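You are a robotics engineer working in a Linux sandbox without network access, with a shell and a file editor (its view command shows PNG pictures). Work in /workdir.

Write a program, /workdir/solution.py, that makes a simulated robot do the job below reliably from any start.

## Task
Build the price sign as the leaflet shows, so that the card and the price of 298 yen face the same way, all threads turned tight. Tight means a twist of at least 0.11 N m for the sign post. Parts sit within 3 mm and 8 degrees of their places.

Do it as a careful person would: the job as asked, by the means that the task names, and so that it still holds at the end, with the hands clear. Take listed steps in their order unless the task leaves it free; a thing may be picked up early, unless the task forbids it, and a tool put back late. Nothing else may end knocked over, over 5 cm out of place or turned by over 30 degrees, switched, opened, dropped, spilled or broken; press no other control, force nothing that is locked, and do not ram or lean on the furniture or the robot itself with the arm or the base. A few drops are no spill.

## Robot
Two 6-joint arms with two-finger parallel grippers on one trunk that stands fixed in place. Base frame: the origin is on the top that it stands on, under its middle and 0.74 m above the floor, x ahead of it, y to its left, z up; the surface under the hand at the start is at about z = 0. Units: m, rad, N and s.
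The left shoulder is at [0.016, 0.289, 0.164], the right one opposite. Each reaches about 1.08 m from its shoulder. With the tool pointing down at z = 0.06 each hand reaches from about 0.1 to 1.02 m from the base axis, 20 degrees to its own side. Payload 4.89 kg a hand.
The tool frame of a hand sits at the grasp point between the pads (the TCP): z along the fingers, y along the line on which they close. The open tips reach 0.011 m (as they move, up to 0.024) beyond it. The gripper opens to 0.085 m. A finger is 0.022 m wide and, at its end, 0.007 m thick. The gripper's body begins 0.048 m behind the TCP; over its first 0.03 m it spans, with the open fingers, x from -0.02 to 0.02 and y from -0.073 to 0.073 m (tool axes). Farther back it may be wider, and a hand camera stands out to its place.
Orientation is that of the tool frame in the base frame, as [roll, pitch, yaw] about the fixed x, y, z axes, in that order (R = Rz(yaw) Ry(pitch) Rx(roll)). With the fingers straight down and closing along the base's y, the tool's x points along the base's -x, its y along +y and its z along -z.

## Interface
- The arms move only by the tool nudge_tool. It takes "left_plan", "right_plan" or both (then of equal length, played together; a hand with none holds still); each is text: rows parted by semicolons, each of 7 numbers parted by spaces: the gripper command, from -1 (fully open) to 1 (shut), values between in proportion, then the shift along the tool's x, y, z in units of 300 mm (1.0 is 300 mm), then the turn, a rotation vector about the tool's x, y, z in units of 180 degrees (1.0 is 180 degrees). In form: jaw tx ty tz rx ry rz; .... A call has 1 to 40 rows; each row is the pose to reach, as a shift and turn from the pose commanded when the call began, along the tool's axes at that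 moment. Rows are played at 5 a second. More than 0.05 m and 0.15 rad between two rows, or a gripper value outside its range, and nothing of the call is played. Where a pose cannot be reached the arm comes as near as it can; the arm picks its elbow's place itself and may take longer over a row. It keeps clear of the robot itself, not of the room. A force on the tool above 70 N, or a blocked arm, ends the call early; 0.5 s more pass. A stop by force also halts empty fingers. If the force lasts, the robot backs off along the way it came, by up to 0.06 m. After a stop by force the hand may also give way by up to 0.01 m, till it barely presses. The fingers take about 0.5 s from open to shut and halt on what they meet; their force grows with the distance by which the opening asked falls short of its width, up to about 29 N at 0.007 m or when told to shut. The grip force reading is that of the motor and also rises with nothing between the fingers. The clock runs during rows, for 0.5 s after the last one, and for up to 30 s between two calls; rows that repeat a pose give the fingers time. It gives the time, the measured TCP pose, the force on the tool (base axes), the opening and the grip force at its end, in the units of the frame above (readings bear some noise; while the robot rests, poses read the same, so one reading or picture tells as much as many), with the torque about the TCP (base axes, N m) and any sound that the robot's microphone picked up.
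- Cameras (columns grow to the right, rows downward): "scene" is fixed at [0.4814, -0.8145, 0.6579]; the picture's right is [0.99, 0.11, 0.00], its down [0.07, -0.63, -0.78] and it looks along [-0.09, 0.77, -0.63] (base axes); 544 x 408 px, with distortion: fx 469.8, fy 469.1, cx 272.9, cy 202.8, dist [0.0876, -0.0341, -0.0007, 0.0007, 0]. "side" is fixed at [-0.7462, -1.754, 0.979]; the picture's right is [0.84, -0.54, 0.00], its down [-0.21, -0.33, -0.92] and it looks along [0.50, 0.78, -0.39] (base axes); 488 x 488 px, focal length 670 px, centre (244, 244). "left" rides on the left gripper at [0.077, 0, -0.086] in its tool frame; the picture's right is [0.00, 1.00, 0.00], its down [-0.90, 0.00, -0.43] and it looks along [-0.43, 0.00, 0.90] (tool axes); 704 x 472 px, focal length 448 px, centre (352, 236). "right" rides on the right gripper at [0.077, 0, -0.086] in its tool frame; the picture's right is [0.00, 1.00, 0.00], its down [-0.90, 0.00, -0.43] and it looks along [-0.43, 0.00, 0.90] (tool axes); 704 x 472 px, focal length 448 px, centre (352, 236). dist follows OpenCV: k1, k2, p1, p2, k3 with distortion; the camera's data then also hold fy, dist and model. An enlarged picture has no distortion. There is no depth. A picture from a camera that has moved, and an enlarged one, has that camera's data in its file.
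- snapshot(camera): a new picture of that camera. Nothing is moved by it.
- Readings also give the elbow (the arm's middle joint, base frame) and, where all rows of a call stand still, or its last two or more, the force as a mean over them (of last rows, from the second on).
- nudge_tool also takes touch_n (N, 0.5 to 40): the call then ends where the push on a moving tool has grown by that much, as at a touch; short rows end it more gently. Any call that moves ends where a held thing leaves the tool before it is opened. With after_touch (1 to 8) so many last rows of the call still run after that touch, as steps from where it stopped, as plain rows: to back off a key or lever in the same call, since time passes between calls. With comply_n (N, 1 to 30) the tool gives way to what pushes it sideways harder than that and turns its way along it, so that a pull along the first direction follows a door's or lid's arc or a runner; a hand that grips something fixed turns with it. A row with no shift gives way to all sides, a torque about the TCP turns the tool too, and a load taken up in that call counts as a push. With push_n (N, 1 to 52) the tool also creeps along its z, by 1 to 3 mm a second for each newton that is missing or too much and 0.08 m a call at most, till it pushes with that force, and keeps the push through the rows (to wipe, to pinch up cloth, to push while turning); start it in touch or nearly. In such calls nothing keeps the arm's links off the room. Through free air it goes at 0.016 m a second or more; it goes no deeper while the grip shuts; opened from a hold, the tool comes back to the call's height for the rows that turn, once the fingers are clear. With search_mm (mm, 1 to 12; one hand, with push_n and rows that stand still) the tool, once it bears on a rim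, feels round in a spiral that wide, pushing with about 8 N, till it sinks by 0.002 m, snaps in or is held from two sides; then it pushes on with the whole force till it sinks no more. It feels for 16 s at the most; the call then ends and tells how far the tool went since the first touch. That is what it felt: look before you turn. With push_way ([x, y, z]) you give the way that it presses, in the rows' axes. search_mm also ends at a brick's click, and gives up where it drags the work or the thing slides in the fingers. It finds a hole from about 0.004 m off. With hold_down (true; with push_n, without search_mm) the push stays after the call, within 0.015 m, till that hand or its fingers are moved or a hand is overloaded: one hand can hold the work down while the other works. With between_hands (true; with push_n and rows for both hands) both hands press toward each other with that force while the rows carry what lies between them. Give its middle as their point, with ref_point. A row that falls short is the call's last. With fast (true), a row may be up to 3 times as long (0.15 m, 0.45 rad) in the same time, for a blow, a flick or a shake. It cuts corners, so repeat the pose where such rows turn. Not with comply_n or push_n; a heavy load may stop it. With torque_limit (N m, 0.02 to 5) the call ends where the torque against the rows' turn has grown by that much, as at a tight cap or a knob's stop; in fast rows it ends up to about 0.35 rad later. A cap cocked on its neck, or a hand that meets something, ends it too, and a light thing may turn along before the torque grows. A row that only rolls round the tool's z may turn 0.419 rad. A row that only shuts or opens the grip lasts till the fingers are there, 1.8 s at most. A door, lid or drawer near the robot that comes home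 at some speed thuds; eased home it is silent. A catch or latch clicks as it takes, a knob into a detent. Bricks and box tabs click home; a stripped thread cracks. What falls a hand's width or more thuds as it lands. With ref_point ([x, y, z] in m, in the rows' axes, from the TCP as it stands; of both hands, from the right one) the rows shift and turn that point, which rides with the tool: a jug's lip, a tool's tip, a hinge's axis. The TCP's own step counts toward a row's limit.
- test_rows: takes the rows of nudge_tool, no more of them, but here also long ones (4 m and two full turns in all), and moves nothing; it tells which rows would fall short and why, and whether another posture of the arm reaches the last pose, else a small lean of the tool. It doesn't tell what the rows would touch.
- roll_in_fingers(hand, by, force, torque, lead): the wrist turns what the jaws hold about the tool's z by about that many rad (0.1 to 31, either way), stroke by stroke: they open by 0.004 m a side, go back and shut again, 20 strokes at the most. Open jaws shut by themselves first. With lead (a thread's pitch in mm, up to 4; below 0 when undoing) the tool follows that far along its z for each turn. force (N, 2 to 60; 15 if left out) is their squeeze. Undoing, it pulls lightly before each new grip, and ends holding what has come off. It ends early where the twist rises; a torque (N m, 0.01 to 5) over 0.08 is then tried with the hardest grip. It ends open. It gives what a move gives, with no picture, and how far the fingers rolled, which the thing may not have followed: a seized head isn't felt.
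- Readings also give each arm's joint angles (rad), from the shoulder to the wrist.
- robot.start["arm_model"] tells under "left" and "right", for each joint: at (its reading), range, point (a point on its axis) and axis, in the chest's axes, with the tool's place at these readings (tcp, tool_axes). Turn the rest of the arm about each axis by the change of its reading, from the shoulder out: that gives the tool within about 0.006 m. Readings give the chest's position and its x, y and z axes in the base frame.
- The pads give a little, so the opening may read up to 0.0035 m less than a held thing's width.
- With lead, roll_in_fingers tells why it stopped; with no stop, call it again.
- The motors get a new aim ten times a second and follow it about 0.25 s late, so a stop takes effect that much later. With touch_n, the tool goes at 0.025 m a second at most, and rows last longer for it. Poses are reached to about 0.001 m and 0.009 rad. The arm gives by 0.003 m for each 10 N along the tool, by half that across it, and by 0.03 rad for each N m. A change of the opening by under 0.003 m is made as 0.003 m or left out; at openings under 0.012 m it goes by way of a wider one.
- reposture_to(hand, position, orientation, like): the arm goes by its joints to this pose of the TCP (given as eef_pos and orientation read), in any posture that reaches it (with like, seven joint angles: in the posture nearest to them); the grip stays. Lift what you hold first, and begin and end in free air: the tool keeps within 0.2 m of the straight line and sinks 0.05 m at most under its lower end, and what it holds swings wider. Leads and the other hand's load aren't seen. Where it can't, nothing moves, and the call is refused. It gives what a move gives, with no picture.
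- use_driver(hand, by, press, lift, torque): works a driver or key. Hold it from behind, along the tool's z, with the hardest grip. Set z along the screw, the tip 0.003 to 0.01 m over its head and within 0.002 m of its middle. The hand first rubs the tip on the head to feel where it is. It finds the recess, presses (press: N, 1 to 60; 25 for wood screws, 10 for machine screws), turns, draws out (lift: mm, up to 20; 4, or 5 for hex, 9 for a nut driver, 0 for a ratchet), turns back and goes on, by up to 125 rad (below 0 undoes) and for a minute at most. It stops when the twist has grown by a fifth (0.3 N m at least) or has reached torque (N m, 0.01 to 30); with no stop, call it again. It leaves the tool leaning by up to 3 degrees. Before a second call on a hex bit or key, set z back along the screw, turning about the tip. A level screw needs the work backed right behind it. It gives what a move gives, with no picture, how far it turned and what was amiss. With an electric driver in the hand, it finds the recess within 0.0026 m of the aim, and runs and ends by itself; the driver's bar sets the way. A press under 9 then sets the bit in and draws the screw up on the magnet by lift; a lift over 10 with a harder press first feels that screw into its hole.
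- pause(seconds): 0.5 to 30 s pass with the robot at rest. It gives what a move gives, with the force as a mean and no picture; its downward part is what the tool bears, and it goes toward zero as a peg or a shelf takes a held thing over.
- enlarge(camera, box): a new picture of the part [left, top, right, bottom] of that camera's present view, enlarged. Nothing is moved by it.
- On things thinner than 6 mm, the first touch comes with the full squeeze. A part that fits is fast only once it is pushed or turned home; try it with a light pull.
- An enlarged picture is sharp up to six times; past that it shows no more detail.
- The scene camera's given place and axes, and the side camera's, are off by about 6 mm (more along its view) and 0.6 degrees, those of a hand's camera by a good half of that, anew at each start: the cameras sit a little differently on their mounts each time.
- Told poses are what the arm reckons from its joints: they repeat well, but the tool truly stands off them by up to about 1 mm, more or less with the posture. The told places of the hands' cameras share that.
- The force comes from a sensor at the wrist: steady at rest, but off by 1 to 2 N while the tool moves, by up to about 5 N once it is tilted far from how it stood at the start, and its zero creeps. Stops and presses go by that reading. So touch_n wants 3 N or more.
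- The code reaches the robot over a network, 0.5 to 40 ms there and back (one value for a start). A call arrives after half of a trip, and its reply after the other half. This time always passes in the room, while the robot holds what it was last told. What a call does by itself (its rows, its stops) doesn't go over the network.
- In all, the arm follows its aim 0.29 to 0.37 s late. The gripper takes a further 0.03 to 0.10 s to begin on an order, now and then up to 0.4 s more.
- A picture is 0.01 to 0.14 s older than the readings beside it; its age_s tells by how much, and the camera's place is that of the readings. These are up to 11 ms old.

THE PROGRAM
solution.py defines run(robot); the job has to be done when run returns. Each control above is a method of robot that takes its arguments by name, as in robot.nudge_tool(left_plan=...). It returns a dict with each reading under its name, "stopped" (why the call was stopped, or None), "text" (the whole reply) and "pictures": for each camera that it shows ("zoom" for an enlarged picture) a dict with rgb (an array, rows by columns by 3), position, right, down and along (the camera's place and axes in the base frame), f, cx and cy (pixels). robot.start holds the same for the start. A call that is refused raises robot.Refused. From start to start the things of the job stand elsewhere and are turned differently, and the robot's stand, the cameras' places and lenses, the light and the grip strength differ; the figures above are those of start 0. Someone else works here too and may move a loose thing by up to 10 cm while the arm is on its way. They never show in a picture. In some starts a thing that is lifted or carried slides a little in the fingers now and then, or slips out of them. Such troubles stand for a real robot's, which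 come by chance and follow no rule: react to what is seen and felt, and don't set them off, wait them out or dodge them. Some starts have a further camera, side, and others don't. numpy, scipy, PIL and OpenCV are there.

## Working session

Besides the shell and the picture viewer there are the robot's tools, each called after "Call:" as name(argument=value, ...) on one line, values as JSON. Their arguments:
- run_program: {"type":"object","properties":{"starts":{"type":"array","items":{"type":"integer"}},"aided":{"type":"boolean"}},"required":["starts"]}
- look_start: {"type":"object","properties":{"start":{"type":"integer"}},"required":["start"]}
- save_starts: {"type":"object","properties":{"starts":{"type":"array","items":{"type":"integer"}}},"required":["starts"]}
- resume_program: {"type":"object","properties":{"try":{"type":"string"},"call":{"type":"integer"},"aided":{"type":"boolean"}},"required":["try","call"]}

Start 0 reads:
clock: 0.0
left_eef_pos: [0.5491, 0.1154, 0.2747]
left_orientation: [3.142, 0.0, -3.141]
left_ft_force: [0.0, 0.0, 0.0]
left_torque: [0.0, 0.0, 0.0]
left_grip_width: 0.0852
left_grip_force: 0.0
left_joint angles: [0.323, 0.176, 0.0, 1.564, 1.738, 1.571, 0.323]
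left_elbow: [0.1279, 0.3898, 0.583]
right_eef_pos: [0.6591, -0.3296, 0.2989]
right_orientation: [-3.142, 0.0, -3.14]
right_ft_force: [0.0, 0.0, 0.0]
right_torque: [0.0, 0.0, 0.0]
right_grip_width: 0.0852
right_grip_force: 0.0
right_joint angles: [-0.073, 0.237, 0.0, 1.424, 1.663, 1.571, -0.075]
right_elbow: [0.16, -0.42, 0.577]
chest position: [0.0, 0.0001, 0.1639]
chest axes: [[1.0, 0.0004, 0.0], [-0.0004, 1.0, 0.0], [0.0, 0.0, 1.0]]
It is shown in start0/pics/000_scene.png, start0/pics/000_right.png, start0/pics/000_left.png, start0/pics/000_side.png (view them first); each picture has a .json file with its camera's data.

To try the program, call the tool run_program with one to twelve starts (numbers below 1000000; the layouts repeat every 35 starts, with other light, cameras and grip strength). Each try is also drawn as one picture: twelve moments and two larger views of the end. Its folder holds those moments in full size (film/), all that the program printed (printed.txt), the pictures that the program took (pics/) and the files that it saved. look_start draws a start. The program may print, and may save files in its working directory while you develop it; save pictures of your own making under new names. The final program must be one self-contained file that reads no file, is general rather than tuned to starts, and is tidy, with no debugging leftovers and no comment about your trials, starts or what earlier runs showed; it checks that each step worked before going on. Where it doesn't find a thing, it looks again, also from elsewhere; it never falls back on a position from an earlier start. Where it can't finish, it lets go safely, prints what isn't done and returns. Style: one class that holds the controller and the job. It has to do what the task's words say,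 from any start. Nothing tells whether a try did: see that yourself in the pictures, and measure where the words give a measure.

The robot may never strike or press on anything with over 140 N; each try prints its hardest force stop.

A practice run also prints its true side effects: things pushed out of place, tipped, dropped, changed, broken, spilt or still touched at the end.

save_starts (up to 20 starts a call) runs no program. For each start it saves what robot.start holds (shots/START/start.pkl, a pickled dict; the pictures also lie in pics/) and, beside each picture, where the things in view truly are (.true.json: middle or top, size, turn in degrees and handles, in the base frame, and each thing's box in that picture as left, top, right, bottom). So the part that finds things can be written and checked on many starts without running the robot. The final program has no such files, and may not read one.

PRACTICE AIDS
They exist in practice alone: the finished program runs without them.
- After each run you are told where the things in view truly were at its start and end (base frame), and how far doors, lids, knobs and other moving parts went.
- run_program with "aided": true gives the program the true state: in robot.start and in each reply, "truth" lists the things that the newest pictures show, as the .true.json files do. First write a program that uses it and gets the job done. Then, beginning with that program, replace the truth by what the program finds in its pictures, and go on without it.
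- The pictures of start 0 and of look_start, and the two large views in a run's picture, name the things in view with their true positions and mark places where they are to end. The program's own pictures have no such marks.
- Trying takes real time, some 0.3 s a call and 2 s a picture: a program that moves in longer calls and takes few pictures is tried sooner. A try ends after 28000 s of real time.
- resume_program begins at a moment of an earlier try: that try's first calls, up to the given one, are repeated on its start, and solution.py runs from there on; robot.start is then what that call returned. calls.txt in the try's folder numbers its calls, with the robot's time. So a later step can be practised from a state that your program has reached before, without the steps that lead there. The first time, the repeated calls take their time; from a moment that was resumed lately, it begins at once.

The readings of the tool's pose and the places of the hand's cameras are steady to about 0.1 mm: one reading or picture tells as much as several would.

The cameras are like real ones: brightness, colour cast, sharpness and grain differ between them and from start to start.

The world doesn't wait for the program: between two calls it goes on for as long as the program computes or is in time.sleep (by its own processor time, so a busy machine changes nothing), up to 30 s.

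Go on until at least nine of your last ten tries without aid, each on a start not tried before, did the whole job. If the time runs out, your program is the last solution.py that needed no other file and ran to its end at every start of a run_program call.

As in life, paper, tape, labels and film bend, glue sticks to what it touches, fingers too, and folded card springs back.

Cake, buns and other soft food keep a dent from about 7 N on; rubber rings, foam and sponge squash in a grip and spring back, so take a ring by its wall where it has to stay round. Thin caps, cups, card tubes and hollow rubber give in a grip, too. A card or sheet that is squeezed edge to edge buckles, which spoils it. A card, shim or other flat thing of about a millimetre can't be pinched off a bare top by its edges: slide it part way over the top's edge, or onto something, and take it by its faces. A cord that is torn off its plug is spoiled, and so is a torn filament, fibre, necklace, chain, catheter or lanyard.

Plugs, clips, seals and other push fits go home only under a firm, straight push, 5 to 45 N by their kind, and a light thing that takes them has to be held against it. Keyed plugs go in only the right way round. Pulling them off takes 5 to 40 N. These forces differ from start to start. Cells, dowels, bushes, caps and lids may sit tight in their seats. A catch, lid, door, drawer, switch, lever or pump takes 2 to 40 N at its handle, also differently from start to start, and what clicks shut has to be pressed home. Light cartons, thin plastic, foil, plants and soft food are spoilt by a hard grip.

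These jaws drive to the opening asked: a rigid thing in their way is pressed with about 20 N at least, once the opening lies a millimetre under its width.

```bash
cd /workdir; ls -laR . | head -50; for f in start0/pics/*.json; do echo $f; cat $f; echo; done; nproc; free -g; python3 -c "import cv2, scipy, numpy; print(cv2.__version__, scipy.__version__, numpy.__version__)"; python3 --version
```

```text
.:
total 16
drwxr-xr-x  4 agent agent 4096 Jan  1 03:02 .
drwxr-xr-x 22 root  root  4096 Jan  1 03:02 ..
drwxr-xr-x  2 agent agent 4096 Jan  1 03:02 pics
drwxr-xr-x  3 agent agent 4096 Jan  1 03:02 start0

./pics:
total 8
drwxr-xr-x 2 agent agent 4096 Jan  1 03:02 .
drwxr-xr-x 4 agent agent 4096 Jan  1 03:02 ..

./start0:
total 12
drwxr-xr-x 3 agent agent 4096 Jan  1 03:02 .
drwxr-xr-x 4 agent agent 4096 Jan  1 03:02 ..
drwxr-xr-x 2 agent agent 4096 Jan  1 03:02 pics

./start0/pics:
total 1440
drwxr-xr-x 2 agent agent   4096 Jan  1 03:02 .
drwxr-xr-x 3 agent agent   4096 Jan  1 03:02 ..
-rw-r--r-- 1 agent agent    194 Jan  1  1970 000_left.json
-rw-r--r-- 1 agent agent 373775 Jan  1  1970 000_left.png
-rw-r--r-- 1 agent agent    196 Jan  1  1970 000_right.json
-rw-r--r-- 1 agent agent 359594 Jan  1  1970 000_right.png
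-rw-r--r-- 1 agent agent    277 Jan  1  1970 000_scene.json
-rw-r--r-- 1 agent agent 347378 Jan  1  1970 000_scene.png
-rw-r--r-- 1 agent agent    197 Jan  1  1970 000_side.json
-rw-r--r-- 1 agent agent 361895 Jan  1  1970 000_side.png
start0/pics/000_left.json
{"position": [0.4729, 0.1154, 0.361], "right": [-0.0018, 1.0, 0.0012], "down": [0.9035, 0.0012, 0.4285], "along": [0.4285, 0.0018, -0.9035], "f": 448.2, "cx": 352.0, "cy": 236.0, "age_s": 0.023}
start0/pics/000_right.json
{"position": [0.5821, -0.3303, 0.3843], "right": [-0.0019, 1.0, 0.0012], "down": [0.9029, 0.0012, 0.4298], "along": [0.4298, 0.0019, -0.9029], "f": 448.2, "cx": 352.0, "cy": 236.0, "age_s": 0.033}
start0/pics/000_scene.json
{"position": [0.4814, -0.8145, 0.6579], "right": [0.9938, 0.1111, 0.0], "down": [0.0702, -0.6277, -0.7753], "along": [-0.0861, 0.7705, -0.6316], "f": 469.8, "cx": 272.9, "cy": 202.8, "fy": 469.1, "dist": [0.0876, -0.0341, -0.0007, 0.0007, 0], "model": "radial", "age_s": 0.069}
start0/pics/000_side.json
{"position": [-0.7462, -1.754, 0.979], "right": [0.8425, -0.5387, 0.0], "down": [-0.2079, -0.3251, -0.9225], "along": [0.497, 0.7772, -0.3859], "f": 670.4, "cx": 244.0, "cy": 244.0, "age_s": 0.062}
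2
               total        used        free      shared  buff/cache   available
Mem:               3           0           3           0           0           3
Swap:              0           0           0
4.12.0 1.16.1 2.3.5
Python 3.13.15
```

View /workdir/start0/pics/000_scene.png

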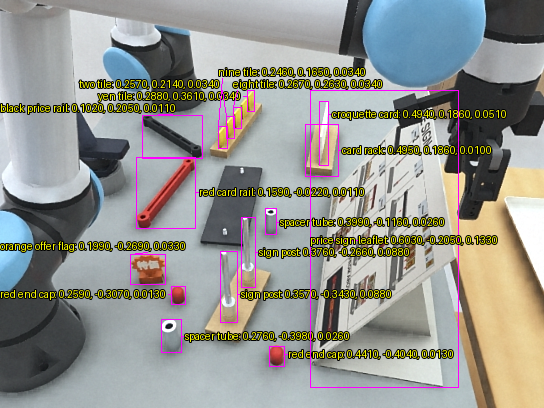

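View /workdir/start0/pics/000_right.png

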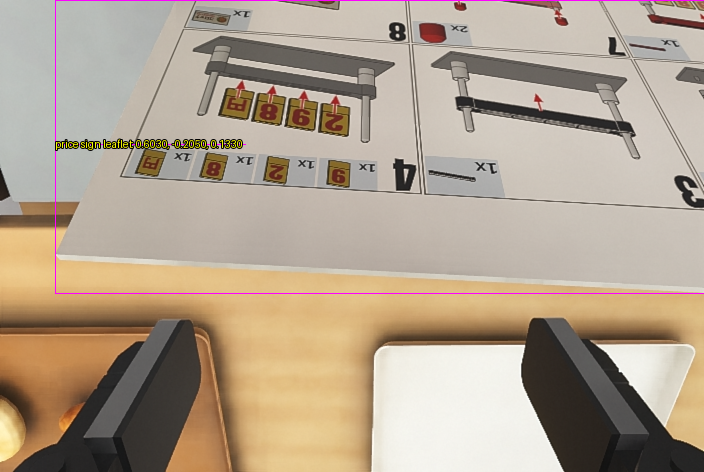

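View /workdir/start0/pics/000_left.png

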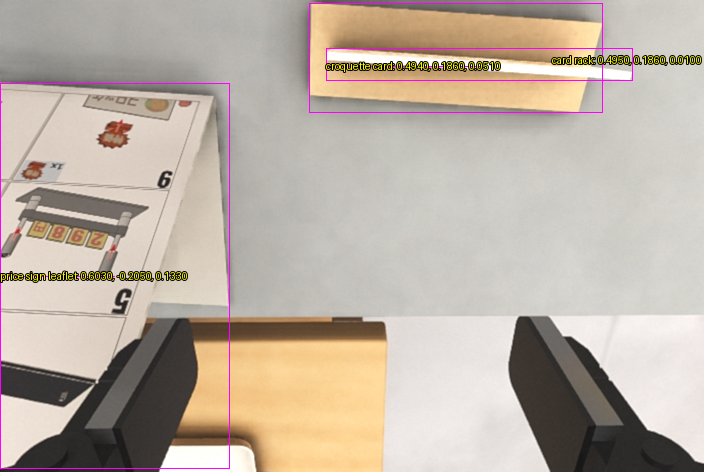

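View /workdir/start0/pics/000_side.png

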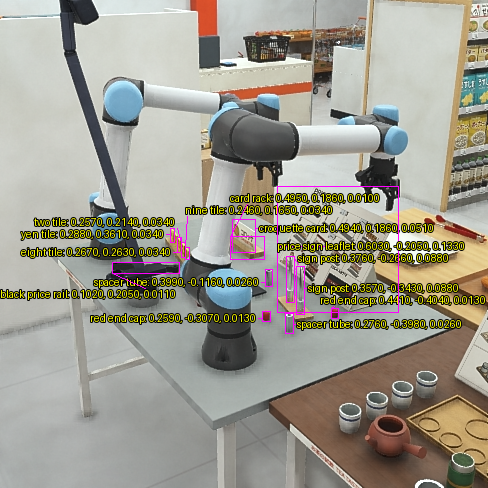

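Call:
save_starts(starts=[0,1,2,3,4,5,6,7,8,9,10,11,12,13,14,15,16,17,18,19])

```text
shots/0: start.pkl, pics/000_scene.true.json, pics/000_right.true.json, pics/000_left.true.json, pics/000_side.true.json
shots/1: start.pkl, pics/000_scene.true.json, pics/000_right.true.json, pics/000_left.true.json, pics/000_side.true.json
shots/2: start.pkl, pics/000_scene.true.json, pics/000_right.true.json, pics/000_left.true.json, pics/000_side.true.json
shots/3: start.pkl, pics/000_scene.true.json, pics/000_right.true.json, pics/000_left.true.json, pics/000_side.true.json
shots/4: start.pkl, pics/000_scene.true.json, pics/000_right.true.json, pics/000_left.true.json, pics/000_side.true.json
shots/5: start.pkl, pics/000_scene.true.json, pics/000_right.true.json, pics/000_left.true.json, pics/000_side.true.json
shots/6: start.pkl, pics/000_scene.true.json, pics/000_right.true.json, pics/000_left.true.json, pics/000_side.true.json
shots/7: start.pkl, pics/000_scene.true.json, pics/000_right.true.json, pics/000_left.true.json, pics/000_side.true.json
shots/8: start.pkl, pics/000_scene.true.json, pics/000_right.true.json, pics/000_left.true.json, pics/000_side.true.json
shots/9: start.pkl, pics/000_scene.true.json, pics/000_right.true.json, pics/000_left.true.json, pics/000_side.true.json
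shots/10: start.pkl, pics/000_scene.true.json, pics/000_right.true.json, pics/000_left.true.json, pics/000_side.true.json
shots/11: start.pkl, pics/000_scene.true.json, pics/000_right.true.json, pics/000_left.true.json, pics/000_side.true.json
shots/12: start.pkl, pics/000_scene.true.json, pics/000_right.true.json, pics/000_left.true.json, pics/000_side.true.json
shots/13: start.pkl, pics/000_scene.true.json, pics/000_right.true.json, pics/000_left.true.json, pics/000_side.true.json
shots/14: start.pkl, pics/000_scene.true.json, pics/000_right.true.json, pics/000_left.true.json, pics/000_side.true.json
shots/15: start.pkl, pics/000_scene.true.json, pics/000_right.true.json, pics/000_left.true.json, pics/000_side.true.json
shots/16: start.pkl, pics/000_scene.true.json, pics/000_right.true.json, pics/000_left.true.json, pics/000_side.true.json
shots/17: start.pkl, pics/000_scene.true.json, pics/000_right.true.json, pics/000_left.true.json, pics/000_side.true.json
shots/18: start.pkl, pics/000_scene.true.json, pics/000_right.true.json, pics/000_left.true.json, pics/000_side.true.json
shots/19: start.pkl, pics/000_scene.true.json, pics/000_right.true.json, pics/000_left.true.json, pics/000_side.true.json
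```

Call:
save_starts(starts=[20,21,22,23,24,25,26,27,28,29,30,31,32,33,34])

```text
shots/20: start.pkl, pics/000_scene.true.json, pics/000_right.true.json, pics/000_left.true.json, pics/000_side.true.json
shots/21: start.pkl, pics/000_scene.true.json, pics/000_right.true.json, pics/000_left.true.json, pics/000_side.true.json
shots/22: start.pkl, pics/000_scene.true.json, pics/000_right.true.json, pics/000_left.true.json, pics/000_side.true.json
shots/23: start.pkl, pics/000_scene.true.json, pics/000_right.true.json, pics/000_left.true.json, pics/000_side.true.json
shots/24: start.pkl, pics/000_scene.true.json, pics/000_right.true.json, pics/000_left.true.json, pics/000_side.true.json
shots/25: start.pkl, pics/000_scene.true.json, pics/000_right.true.json, pics/000_left.true.json, pics/000_side.true.json
shots/26: start.pkl, pics/000_scene.true.json, pics/000_right.true.json, pics/000_left.true.json, pics/000_side.true.json
shots/27: start.pkl, pics/000_scene.true.json, pics/000_right.true.json, pics/000_left.true.json, pics/000_side.true.json
shots/28: start.pkl, pics/000_scene.true.json, pics/000_right.true.json, pics/000_left.true.json, pics/000_side.true.json
shots/29: start.pkl, pics/000_scene.true.json, pics/000_right.true.json, pics/000_left.true.json, pics/000_side.true.json
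shots/30: start.pkl, pics/000_scene.true.json, pics/000_right.true.json, pics/000_left.true.json, pics/000_side.true.json
shots/31: start.pkl, pics/000_scene.true.json, pics/000_right.true.json, pics/000_left.true.json, pics/000_side.true.json
shots/32: start.pkl, pics/000_scene.true.json, pics/000_right.true.json, pics/000_left.true.json, pics/000_side.true.json
shots/33: start.pkl, pics/000_scene.true.json, pics/000_right.true.json, pics/000_left.true.json, pics/000_side.true.json
shots/34: start.pkl, pics/000_scene.true.json, pics/000_right.true.json, pics/000_left.true.json, pics/000_side.true.json
```

```bash
cd /workdir; ls -R shots/0; cat shots/0/pics/000_scene.true.json; echo; python3 -c "
import pickle
s=pickle.load(open('shots/0/start.pkl','rb'))
for k,v in s.items():
    if k=='pictures':
        for c,p in v.items():
            print(c,{a:(b.shape if a=='rgb' else b) for a,b in p.items()})
    else: print(k,repr(v))
"
```

```text
shots/0:
pics
start.pkl

shots/0/pics:
000_left.json
000_left.png
000_left.true.json
000_right.json
000_right.png
000_right.true.json
000_scene.json
000_scene.png
000_scene.true.json
000_side.json
000_side.png
000_side.true.json
{"time_s": 0.0, "things": [{"name": "spacer tube", "centre": [0.399, -0.116, 0.026], "size": [0.022, 0.022, 0.052], "yaw": -67.0, "tilt": 0, "foot_top_z": [0.0, 0.052], "box": [265, 208, 276, 234]}, {"name": "red end cap", "centre": [0.259, -0.307, 0.013], "size": [0.022, 0.022, 0.026], "yaw": 79.0, "tilt": 0, "foot_top_z": [0.0, 0.027], "box": [171, 286, 185, 304]}, {"name": "spacer tube", "centre": [0.276, -0.398, 0.026], "size": [0.022, 0.022, 0.052], "yaw": -49.0, "tilt": 0, "foot_top_z": [0.0, 0.052], "box": [161, 319, 181, 352]}, {"name": "red end cap", "centre": [0.441, -0.404, 0.013], "size": [0.022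, 0.022, 0.026], "yaw": 87.0, "tilt": 0, "foot_top_z": [0.0, 0.027], "box": [269, 346, 284, 366]}, {"name": "black price rail", "centre": [0.102, 0.205, 0.011], "size": [0.235, 0.025, 0.022], "yaw": -38.0, "tilt": 0, "foot_top_z": [0.0, 0.022], "box": [142, 115, 202, 158]}, {"name": "red card rail", "centre": [0.159, -0.022, 0.011], "size": [0.235, 0.025, 0.022], "yaw": -102.0, "tilt": 0, "foot_top_z": [0.0, 0.022], "box": [136, 157, 195, 228]}, {"name": "yen tile", "centre": [0.288, 0.361, 0.034], "size": [0.036, 0.005, 0.056], "yaw": -102.0, "tilt": 0, "foot_top_z": [0.006, 0.062], "box": [247, 90, 254, 111]}, {"name": "eight tile", "centre": [0.267, 0.263, 0.034], "size": [0.036, 0.005, 0.056], "yaw": -102.0, "tilt": 0, "foot_top_z": [0.006, 0.062], "box": [233, 107, 241, 128]}, {"name": "two tile", "centre": [0.257, 0.214, 0.034], "size": [0.036, 0.005, 0.056], "yaw": -102.0, "tilt": 0, "foot_top_z": [0.006, 0.062], "box": [226, 116, 234, 138]}, {"name": "nine tile", "centre": [0.246, 0.165, 0.034], "size": [0.036, 0.005, 0.056], "yaw": -102.0, "tilt": 0, "foot_top_z": [0.006, 0.062], "box": [218, 126, 227, 148]}, {"name": "croquette card", "centre": [0.494, 0.186, 0.051], "size": [0.17, 0.004, 0.09], "yaw": -94.0, "tilt": 1, "foot_top_z": [0.006, 0.096], "box": [319, 101, 328, 165]}, {"name": "orange offer flag", "centre": [0.199, -0.269, 0.033], "size": [0.058, 0.018, 0.065], "yaw": -168.0, "tilt": 0, "foot_top_z": [0.0, 0.065], "box": [130, 254, 165, 284]}, {"name": "sign post", "centre": [0.376, -0.266, 0.088], "size": [0.022, 0.022, 0.151], "yaw": 77.0, "tilt": 0, "foot_top_z": [0.012, 0.163], "box": [241, 217, 255, 287]}, {"name": "sign post", "centre": [0.357, -0.343, 0.088], "size": [0.022, 0.022, 0.151], "yaw": 77.0, "tilt": 0, "foot_top_z": [0.012, 0.163],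 "box": [220, 251, 237, 322]}, {"name": "price sign leaflet", "centre": [0.603, -0.205, 0.133], "size": [0.42, 0.193, 0.265], "yaw": -94.0, "tilt": 0, "foot_top_z": [0.0, 0.265], "box": [310, 90, 458, 387]}, {"name": "card rack", "centre": [0.495, 0.186, 0.01], "size": [0.2, 0.06, 0.02], "yaw": -94.0, "tilt": 0, "foot_top_z": [0.0, 0.02], "box": [305, 124, 338, 176]}]}
stopped None
text 'clock: 0.0\nleft_eef_pos: [0.5491, 0.1154, 0.2747]\nleft_orientation: [3.142, 0.0, -3.141]\nleft_ft_force: [0.0, 0.0, 0.0]\nleft_torque: [0.0, 0.0, 0.0]\nleft_grip_width: 0.0852\nleft_grip_force: 0.0\nleft_joint angles: [0.323, 0.176, 0.0, 1.564, 1.738, 1.571, 0.323]\nleft_elbow: [0.1279, 0.3898, 0.583]\nright_eef_pos: [0.6591, -0.3296, 0.2989]\nright_orientation: [-3.142, 0.0, -3.14]\nright_ft_force: [0.0, 0.0, 0.0]\nright_torque: [0.0, 0.0, 0.0]\nright_grip_width: 0.0852\nright_grip_force: 0.0\nright_joint angles: [-0.073, 0.237, 0.0, 1.424, 1.663, 1.571, -0.075]\nright_elbow: [0.16, -0.42, 0.577]\nchest position: [0.0, 0.0001, 0.1639]\nchest axes: [[1.0, 0.0004, 0.0], [-0.0004, 1.0, 0.0], [0.0, 0.0, 1.0]]'
clock 0.0
left_eef_pos [0.5491, 0.1154, 0.2747]
left_orientation [3.142, 0.0, -3.141]
left_ft_force [0.0, 0.0, 0.0]
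left_torque [0.0, 0.0, 0.0]
left_grip_width 0.0852
left_grip_force 0.0
left_joint angles [0.323, 0.176, 0.0, 1.564, 1.738, 1.571, 0.323]
left_elbow [0.1279, 0.3898, 0.583]
right_eef_pos [0.6591, -0.3296, 0.2989]
right_orientation [-3.142, 0.0, -3.14]
right_ft_force [0.0, 0.0, 0.0]
right_torque [0.0, 0.0, 0.0]
right_grip_width 0.0852
right_grip_force 0.0
right_joint angles [-0.073, 0.237, 0.0, 1.424, 1.663, 1.571, -0.075]
right_elbow [0.16, -0.42, 0.577]
chest position [0.0, 0.0001, 0.1639]
chest axes [[1.0, 0.0004, 0.0], [-0.0004, 1.0, 0.0], [0.0, 0.0, 1.0]]
scene {'position': array([ 0.4814, -0.8145,  0.6579]), 'right': array([0.9938, 0.1111, 0.    ]), 'down': array([ 0.0702, -0.6277, -0.7753]), 'along': array([-0.0861,  0.7705, -0.6316]), 'f': 469.8, 'cx': 272.9, 'cy': 202.8, 'fy': 469.1, 'dist': array([ 0.0876, -0.0341, -0.0007,  0.0007,  0.    ]), 'model': 'radial', 'age_s': 0.069, 'rgb': (408, 544, 3)}
right {'position': array([ 0.5821, -0.3303,  0.3843]), 'right': array([-0.0019,  1.    ,  0.0012]), 'down': array([0.9029, 0.0012, 0.4298]), 'along': array([ 0.4298,  0.0019, -0.9029]), 'f': 448.2, 'cx': 352.0, 'cy': 236.0, 'age_s': 0.033, 'rgb': (472, 704, 3)}
left {'position': array([0.4729, 0.1154, 0.361 ]), 'right': array([-0.0018,  1.    ,  0.0012]), 'down': array([0.9035, 0.0012, 0.4285]), 'along': array([ 0.4285,  0.0018, -0.9035]), 'f': 448.2, 'cx': 352.0, 'cy': 236.0, 'age_s': 0.023, 'rgb': (472, 704, 3)}
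side {'position': array([-0.7462, -1.754 ,  0.979 ]), 'right': array([ 0.8425, -0.5387,  0.    ]), 'down': array([-0.2079, -0.3251, -0.9225]), 'along': array([ 0.497 ,  0.7772, -0.3859]), 'f': 670.4, 'cx': 244.0, 'cy': 244.0, 'age_s': 0.062, 'rgb': (488, 488, 3)}
arm_model {'left': {'at': [0.32306, 0.17558, 0.0, 1.56399, 1.73905, 1.5708, 0.32341], 'range': [[-2.96706, 2.96706], [-1.65806, 1.95477], [0.0, 0.0], [0.03491, 2.86234], [-1.15192, 4.76475], [-2.96706, 2.96706], [-3.05433, 3.05433]], 'point': [[0.06, 0.42, 0.0], [0.0162, 0.2891, 0.0], [0.0162, 0.2891, 0.0], [0.1282, 0.3898, 0.4185], [0.4946, 0.2671, 0.3527], [0.4543, 0.1467, 0.3527], [0.5491, 0.115, 0.2527]], 'axis': [[0.0, 0.0, -1.0], [0.3174, 0.9483, 0.0], [0.0, 0.0, 0.0], [0.3174, 0.9483, 0.0], [-0.3174, -0.9483, 0.0], [0.9483, -0.3174, -0.0004], [0.0004, -0.0001, 1.0]], 'slides': [False, False, False, False, False, False, False], 'tcp': [0.549, 0.115, 0.1106], 'tool_axes': [[-1.0, -0.0005, 0.0004], [-0.0005, 1.0, 0.0001], [-0.0004, 0.0001, -1.0]]}, 'right': {'at': [-0.07365, 0.23771, 0.0, 1.42489, 1.66347, 1.57062, -0.0747], 'range': [[-2.96706, 2.96706], [-1.65806, 1.95477], [0.0, 0.0], [0.03491, 2.86234], [-1.15192, 4.76475], [-2.96706, 2.96706], [-3.05433, 3.05433]], 'point': [[0.06, -0.42, 0.0], [0.0702, -0.2824, 0.0], [0.0702, -0.2824, 0.0], [0.1603, -0.4204, 0.4131], [0.5496, -0.4491, 0.3771], [0.559, -0.3225, 0.3771], [0.6588, -0.3298, 0.2772]], 'axis': [[0.0, 0.0, 1.0], [0.0736, 0.9973, 0.0], [0.0, 0.0, 0.0], [0.0736, 0.9973, 0.0], [-0.0736, -0.9973, 0.0], [-0.9973, 0.0736, -0.0008], [0.0008, 0.0002, -1.0]], 'slides': [False, False, False, False, False, False, False], 'tcp': [0.6589, -0.3298, 0.1352], 'tool_axes': [[-1.0, -0.001, -0.0008], [-0.001, 1.0, 0.0002], [0.0008, 0.0002, -1.0]]}}
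```

```bash
cd /workdir; mkdir -p dev; python3 -c "
import pickle, numpy as np, cv2
for k in range(3):
    ims=[]
    for s in range(k*12,min(35,k*12+12)):
        st=pickle.load(open(f'shots/{s}/start.pkl','rb'))
        im=st['pictures']['scene']['rgb'][:,:,::-1].copy()
        print(s, im.shape, list(st['pictures']), st['pictures']['scene']['position'], st['left_eef_pos'], st['right_eef_pos'], st['pictures']['left']['f'],st['pictures']['left']['rgb'].shape)
        im=cv2.resize(im,(544,408))
        cv2.putText(im,str(s),(5,25),0,0.9,(0,0,255),2)
        ims.append(im)
    while len(ims)<12: ims.append(np.zeros_like(ims[0]))
    cv2.imwrite(f'dev/scenes{k}.png',np.vstack([np.hstack(ims[i*3:i*3+3]) for i in range(4)]))
"
```

```text
0 (408, 544, 3) ['scene', 'right', 'left', 'side'] [ 0.4814 -0.8145  0.6579] [0.5491, 0.1154, 0.2747] [0.6591, -0.3296, 0.2989] 448.2 (472, 704, 3)
1 (408, 544, 3) ['scene', 'right', 'left', 'side'] [0.9954 0.2647 0.7621] [0.6368, 0.3851, 0.2361] [0.5489, -0.114, 0.3006] 448.2 (472, 704, 3)
2 (408, 544, 3) ['scene', 'right', 'left', 'side'] [ 1.0207 -0.1217  0.751 ] [0.4832, 0.4509, 0.3079] [0.5529, -0.0937, 0.3033] 448.2 (472, 704, 3)
3 (408, 544, 3) ['scene', 'right', 'left', 'side'] [0.1631 1.0533 0.8484] [0.5315, 0.1796, 0.3187] [0.4975, -0.2594, 0.2891] 448.2 (472, 704, 3)
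4 (408, 544, 3) ['scene', 'right', 'left', 'side'] [1.1274 0.4915 1.2026] [0.1917, 0.7867, 0.2453] [0.4731, 0.0341, 0.3075] 448.2 (472, 704, 3)
5 (408, 544, 3) ['scene', 'right', 'left', 'side'] [-0.4684  0.8983  0.9198] [0.6868, 0.367, 0.249] [0.554, -0.2135, 0.251] 448.2 (472, 704, 3)
6 (408, 544, 3) ['scene', 'right', 'left', 'side'] [ 0.1033 -0.6897  0.6598] [0.6193, 0.5054, 0.2384] [0.5541, -0.0881, 0.237] 448.2 (472, 704, 3)
7 (408, 544, 3) ['scene', 'right', 'left', 'side'] [0.2352 0.9295 0.7286] [0.6033, 0.439, 0.2931] [0.5476, -0.1224, 0.2451] 448.2 (472, 704, 3)
8 (408, 544, 3) ['scene', 'right', 'left', 'side'] [ 0.083  -0.7533  0.7051] [0.6167, 0.3235, 0.281] [0.6081, -0.2781, 0.3401] 448.2 (472, 704, 3)
9 (408, 544, 3) ['scene', 'right', 'left', 'side'] [1.1417 0.3514 0.6747] [0.6352, 0.5001, 0.2937] [0.5467, -0.1257, 0.2901] 448.2 (472, 704, 3)
10 (408, 544, 3) ['scene', 'right', 'left', 'side'] [ 1.2185 -1.2949  1.1206] [0.6405, 0.0948, 0.2368] [0.6126, -0.4882, 0.2879] 448.2 (472, 704, 3)
11 (408, 544, 3) ['scene', 'right', 'left', 'side'] [1.1036 0.2071 0.6857] [0.5259, 0.1972, 0.3203] [0.6136, -0.4232, 0.3315] 448.2 (472, 704, 3)
12 (408, 544, 3) ['scene', 'right', 'left', 'side'] [ 0.174  -0.8191  0.6778] [0.5818, 0.1509, 0.3311] [0.5197, -0.298, 0.3126] 448.2 (472, 704, 3)
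13 (408, 544, 3) ['scene', 'right', 'left', 'side'] [0.87   0.2468 0.9381] [0.6036, 0.4887, 0.2698] [0.5893, -0.1645, 0.2882] 448.2 (472, 704, 3)
14 (408, 544, 3) ['scene', 'right', 'left', 'side'] [ 0.8346 -0.2929  0.904 ] [0.5514, 0.1074, 0.3137] [0.4962, -0.2631, 0.3135] 448.2 (472, 704, 3)
15 (408, 544, 3) ['scene', 'right', 'left', 'side'] [ 0.0417 -0.7679  0.6952] [0.6152, 0.3429, 0.2434] [0.5851, -0.2123, 0.2705] 448.2 (472, 704, 3)
16 (408, 544, 3) ['scene', 'right', 'left', 'side'] [1.027  0.0882 0.7681] [0.6321, 0.0438, 0.2526] [0.6177, -0.4271, 0.3237] 448.2 (472, 704, 3)
17 (408, 544, 3) ['scene', 'right', 'left', 'side'] [ 1.1287 -0.127   1.0068] [0.5079, 0.4316, 0.342] [0.4748, 0.0072, 0.3238] 448.2 (472, 704, 3)
18 (408, 544, 3) ['scene', 'right', 'left', 'side'] [ 1.3938 -0.9132  1.1673] [0.6511, 0.2144, 0.2407] [0.5524, -0.2611, 0.302] 448.2 (472, 704, 3)
19 (408, 544, 3) ['scene', 'right', 'left', 'side'] [ 0.0823 -0.6818  0.6292] [0.5706, 0.3953, 0.3139] [0.5572, -0.0686, 0.3383] 448.2 (472, 704, 3)
20 (408, 544, 3) ['scene', 'right', 'left', 'side'] [0.9606 0.3654 0.7793] [0.5781, 0.2221, 0.2467] [0.5306, -0.1812, 0.3317] 448.2 (472, 704, 3)
21 (408, 544, 3) ['scene', 'right', 'left', 'side'] [1.01   0.2403 0.7713] [0.5395, 0.1546, 0.3118] [0.513, -0.2819, 0.272] 448.2 (472, 704, 3)
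22 (408, 544, 3) ['scene', 'right', 'left', 'side'] [ 0.4381 -1.0938  0.8394] [0.5547, 0.3313, 0.2701] [0.5373, -0.1614, 0.3418] 448.2 (472, 704, 3)
23 (408, 544, 3) ['scene', 'right', 'left', 'side'] [1.     0.1945 0.7608] [0.5586, 0.3908, 0.3268] [0.5466, -0.1258, 0.3305] 448.2 (472, 704, 3)
24 (408, 544, 3) ['scene', 'right', 'left', 'side'] [ 0.9774 -0.3755  0.7365] [0.6376, 0.1849, 0.2773] [0.6088, -0.3846, 0.3209] 448.2 (472, 704, 3)
25 (408, 544, 3) ['scene', 'right', 'left', 'side'] [ 1.1915 -0.4097  1.0301] [0.4736, 0.0306, 0.2956] [0.5108, -0.5378, 0.2793] 448.2 (472, 704, 3)
26 (408, 544, 3) ['scene', 'right', 'left', 'side'] [ 0.2124 -0.8395  0.6959] [0.5849, 0.2839, 0.3096] [0.5263, -0.1933, 0.3395] 448.2 (472, 704, 3)
27 (408, 544, 3) ['scene', 'right', 'left', 'side'] [ 0.1842 -0.8253  0.6891] [0.5656, 0.2845, 0.246] [0.6575, -0.2462, 0.2489] 448.2 (472, 704, 3)
28 (408, 544, 3) ['scene', 'right', 'left', 'side'] [ 0.9588 -0.0432  0.8608] [0.584, 0.2936, 0.2568] [0.6563, -0.2895, 0.3038] 448.2 (472, 704, 3)
29 (408, 544, 3) ['scene', 'right', 'left', 'side'] [0.9761 0.2519 1.2507] [0.5446, 0.1351, 0.3095] [0.6386, -0.3045, 0.2503] 448.2 (472, 704, 3)
30 (408, 544, 3) ['scene', 'right', 'left', 'side'] [0.9992 0.3076 0.7864] [0.4953, 0.2633, 0.3426] [0.6333, -0.2314, 0.3161] 448.2 (472, 704, 3)
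31 (408, 544, 3) ['scene', 'right', 'left', 'side'] [ 0.0432 -0.8097  0.6431] [0.5129, 0.2273, 0.3432] [0.5931, -0.1899, 0.3011] 448.2 (472, 704, 3)
32 (408, 544, 3) ['scene', 'right', 'left', 'side'] [0.881  0.5453 0.7851] [0.5273, 0.5421, 0.3068] [0.5573, -0.0701, 0.2437] 448.2 (472, 704, 3)
33 (408, 544, 3) ['scene', 'right', 'left', 'side'] [ 0.1366 -1.1018  0.8181] [0.5492, 0.2649, 0.2626] [0.5354, -0.1685, 0.3422] 448.2 (472, 704, 3)
34 (408, 544, 3) ['scene', 'right', 'left', 'side'] [ 0.9074 -0.2103  0.7886] [0.5383, 0.4605, 0.3324] [0.474, -0.018, 0.343] 448.2 (472, 704, 3)
```

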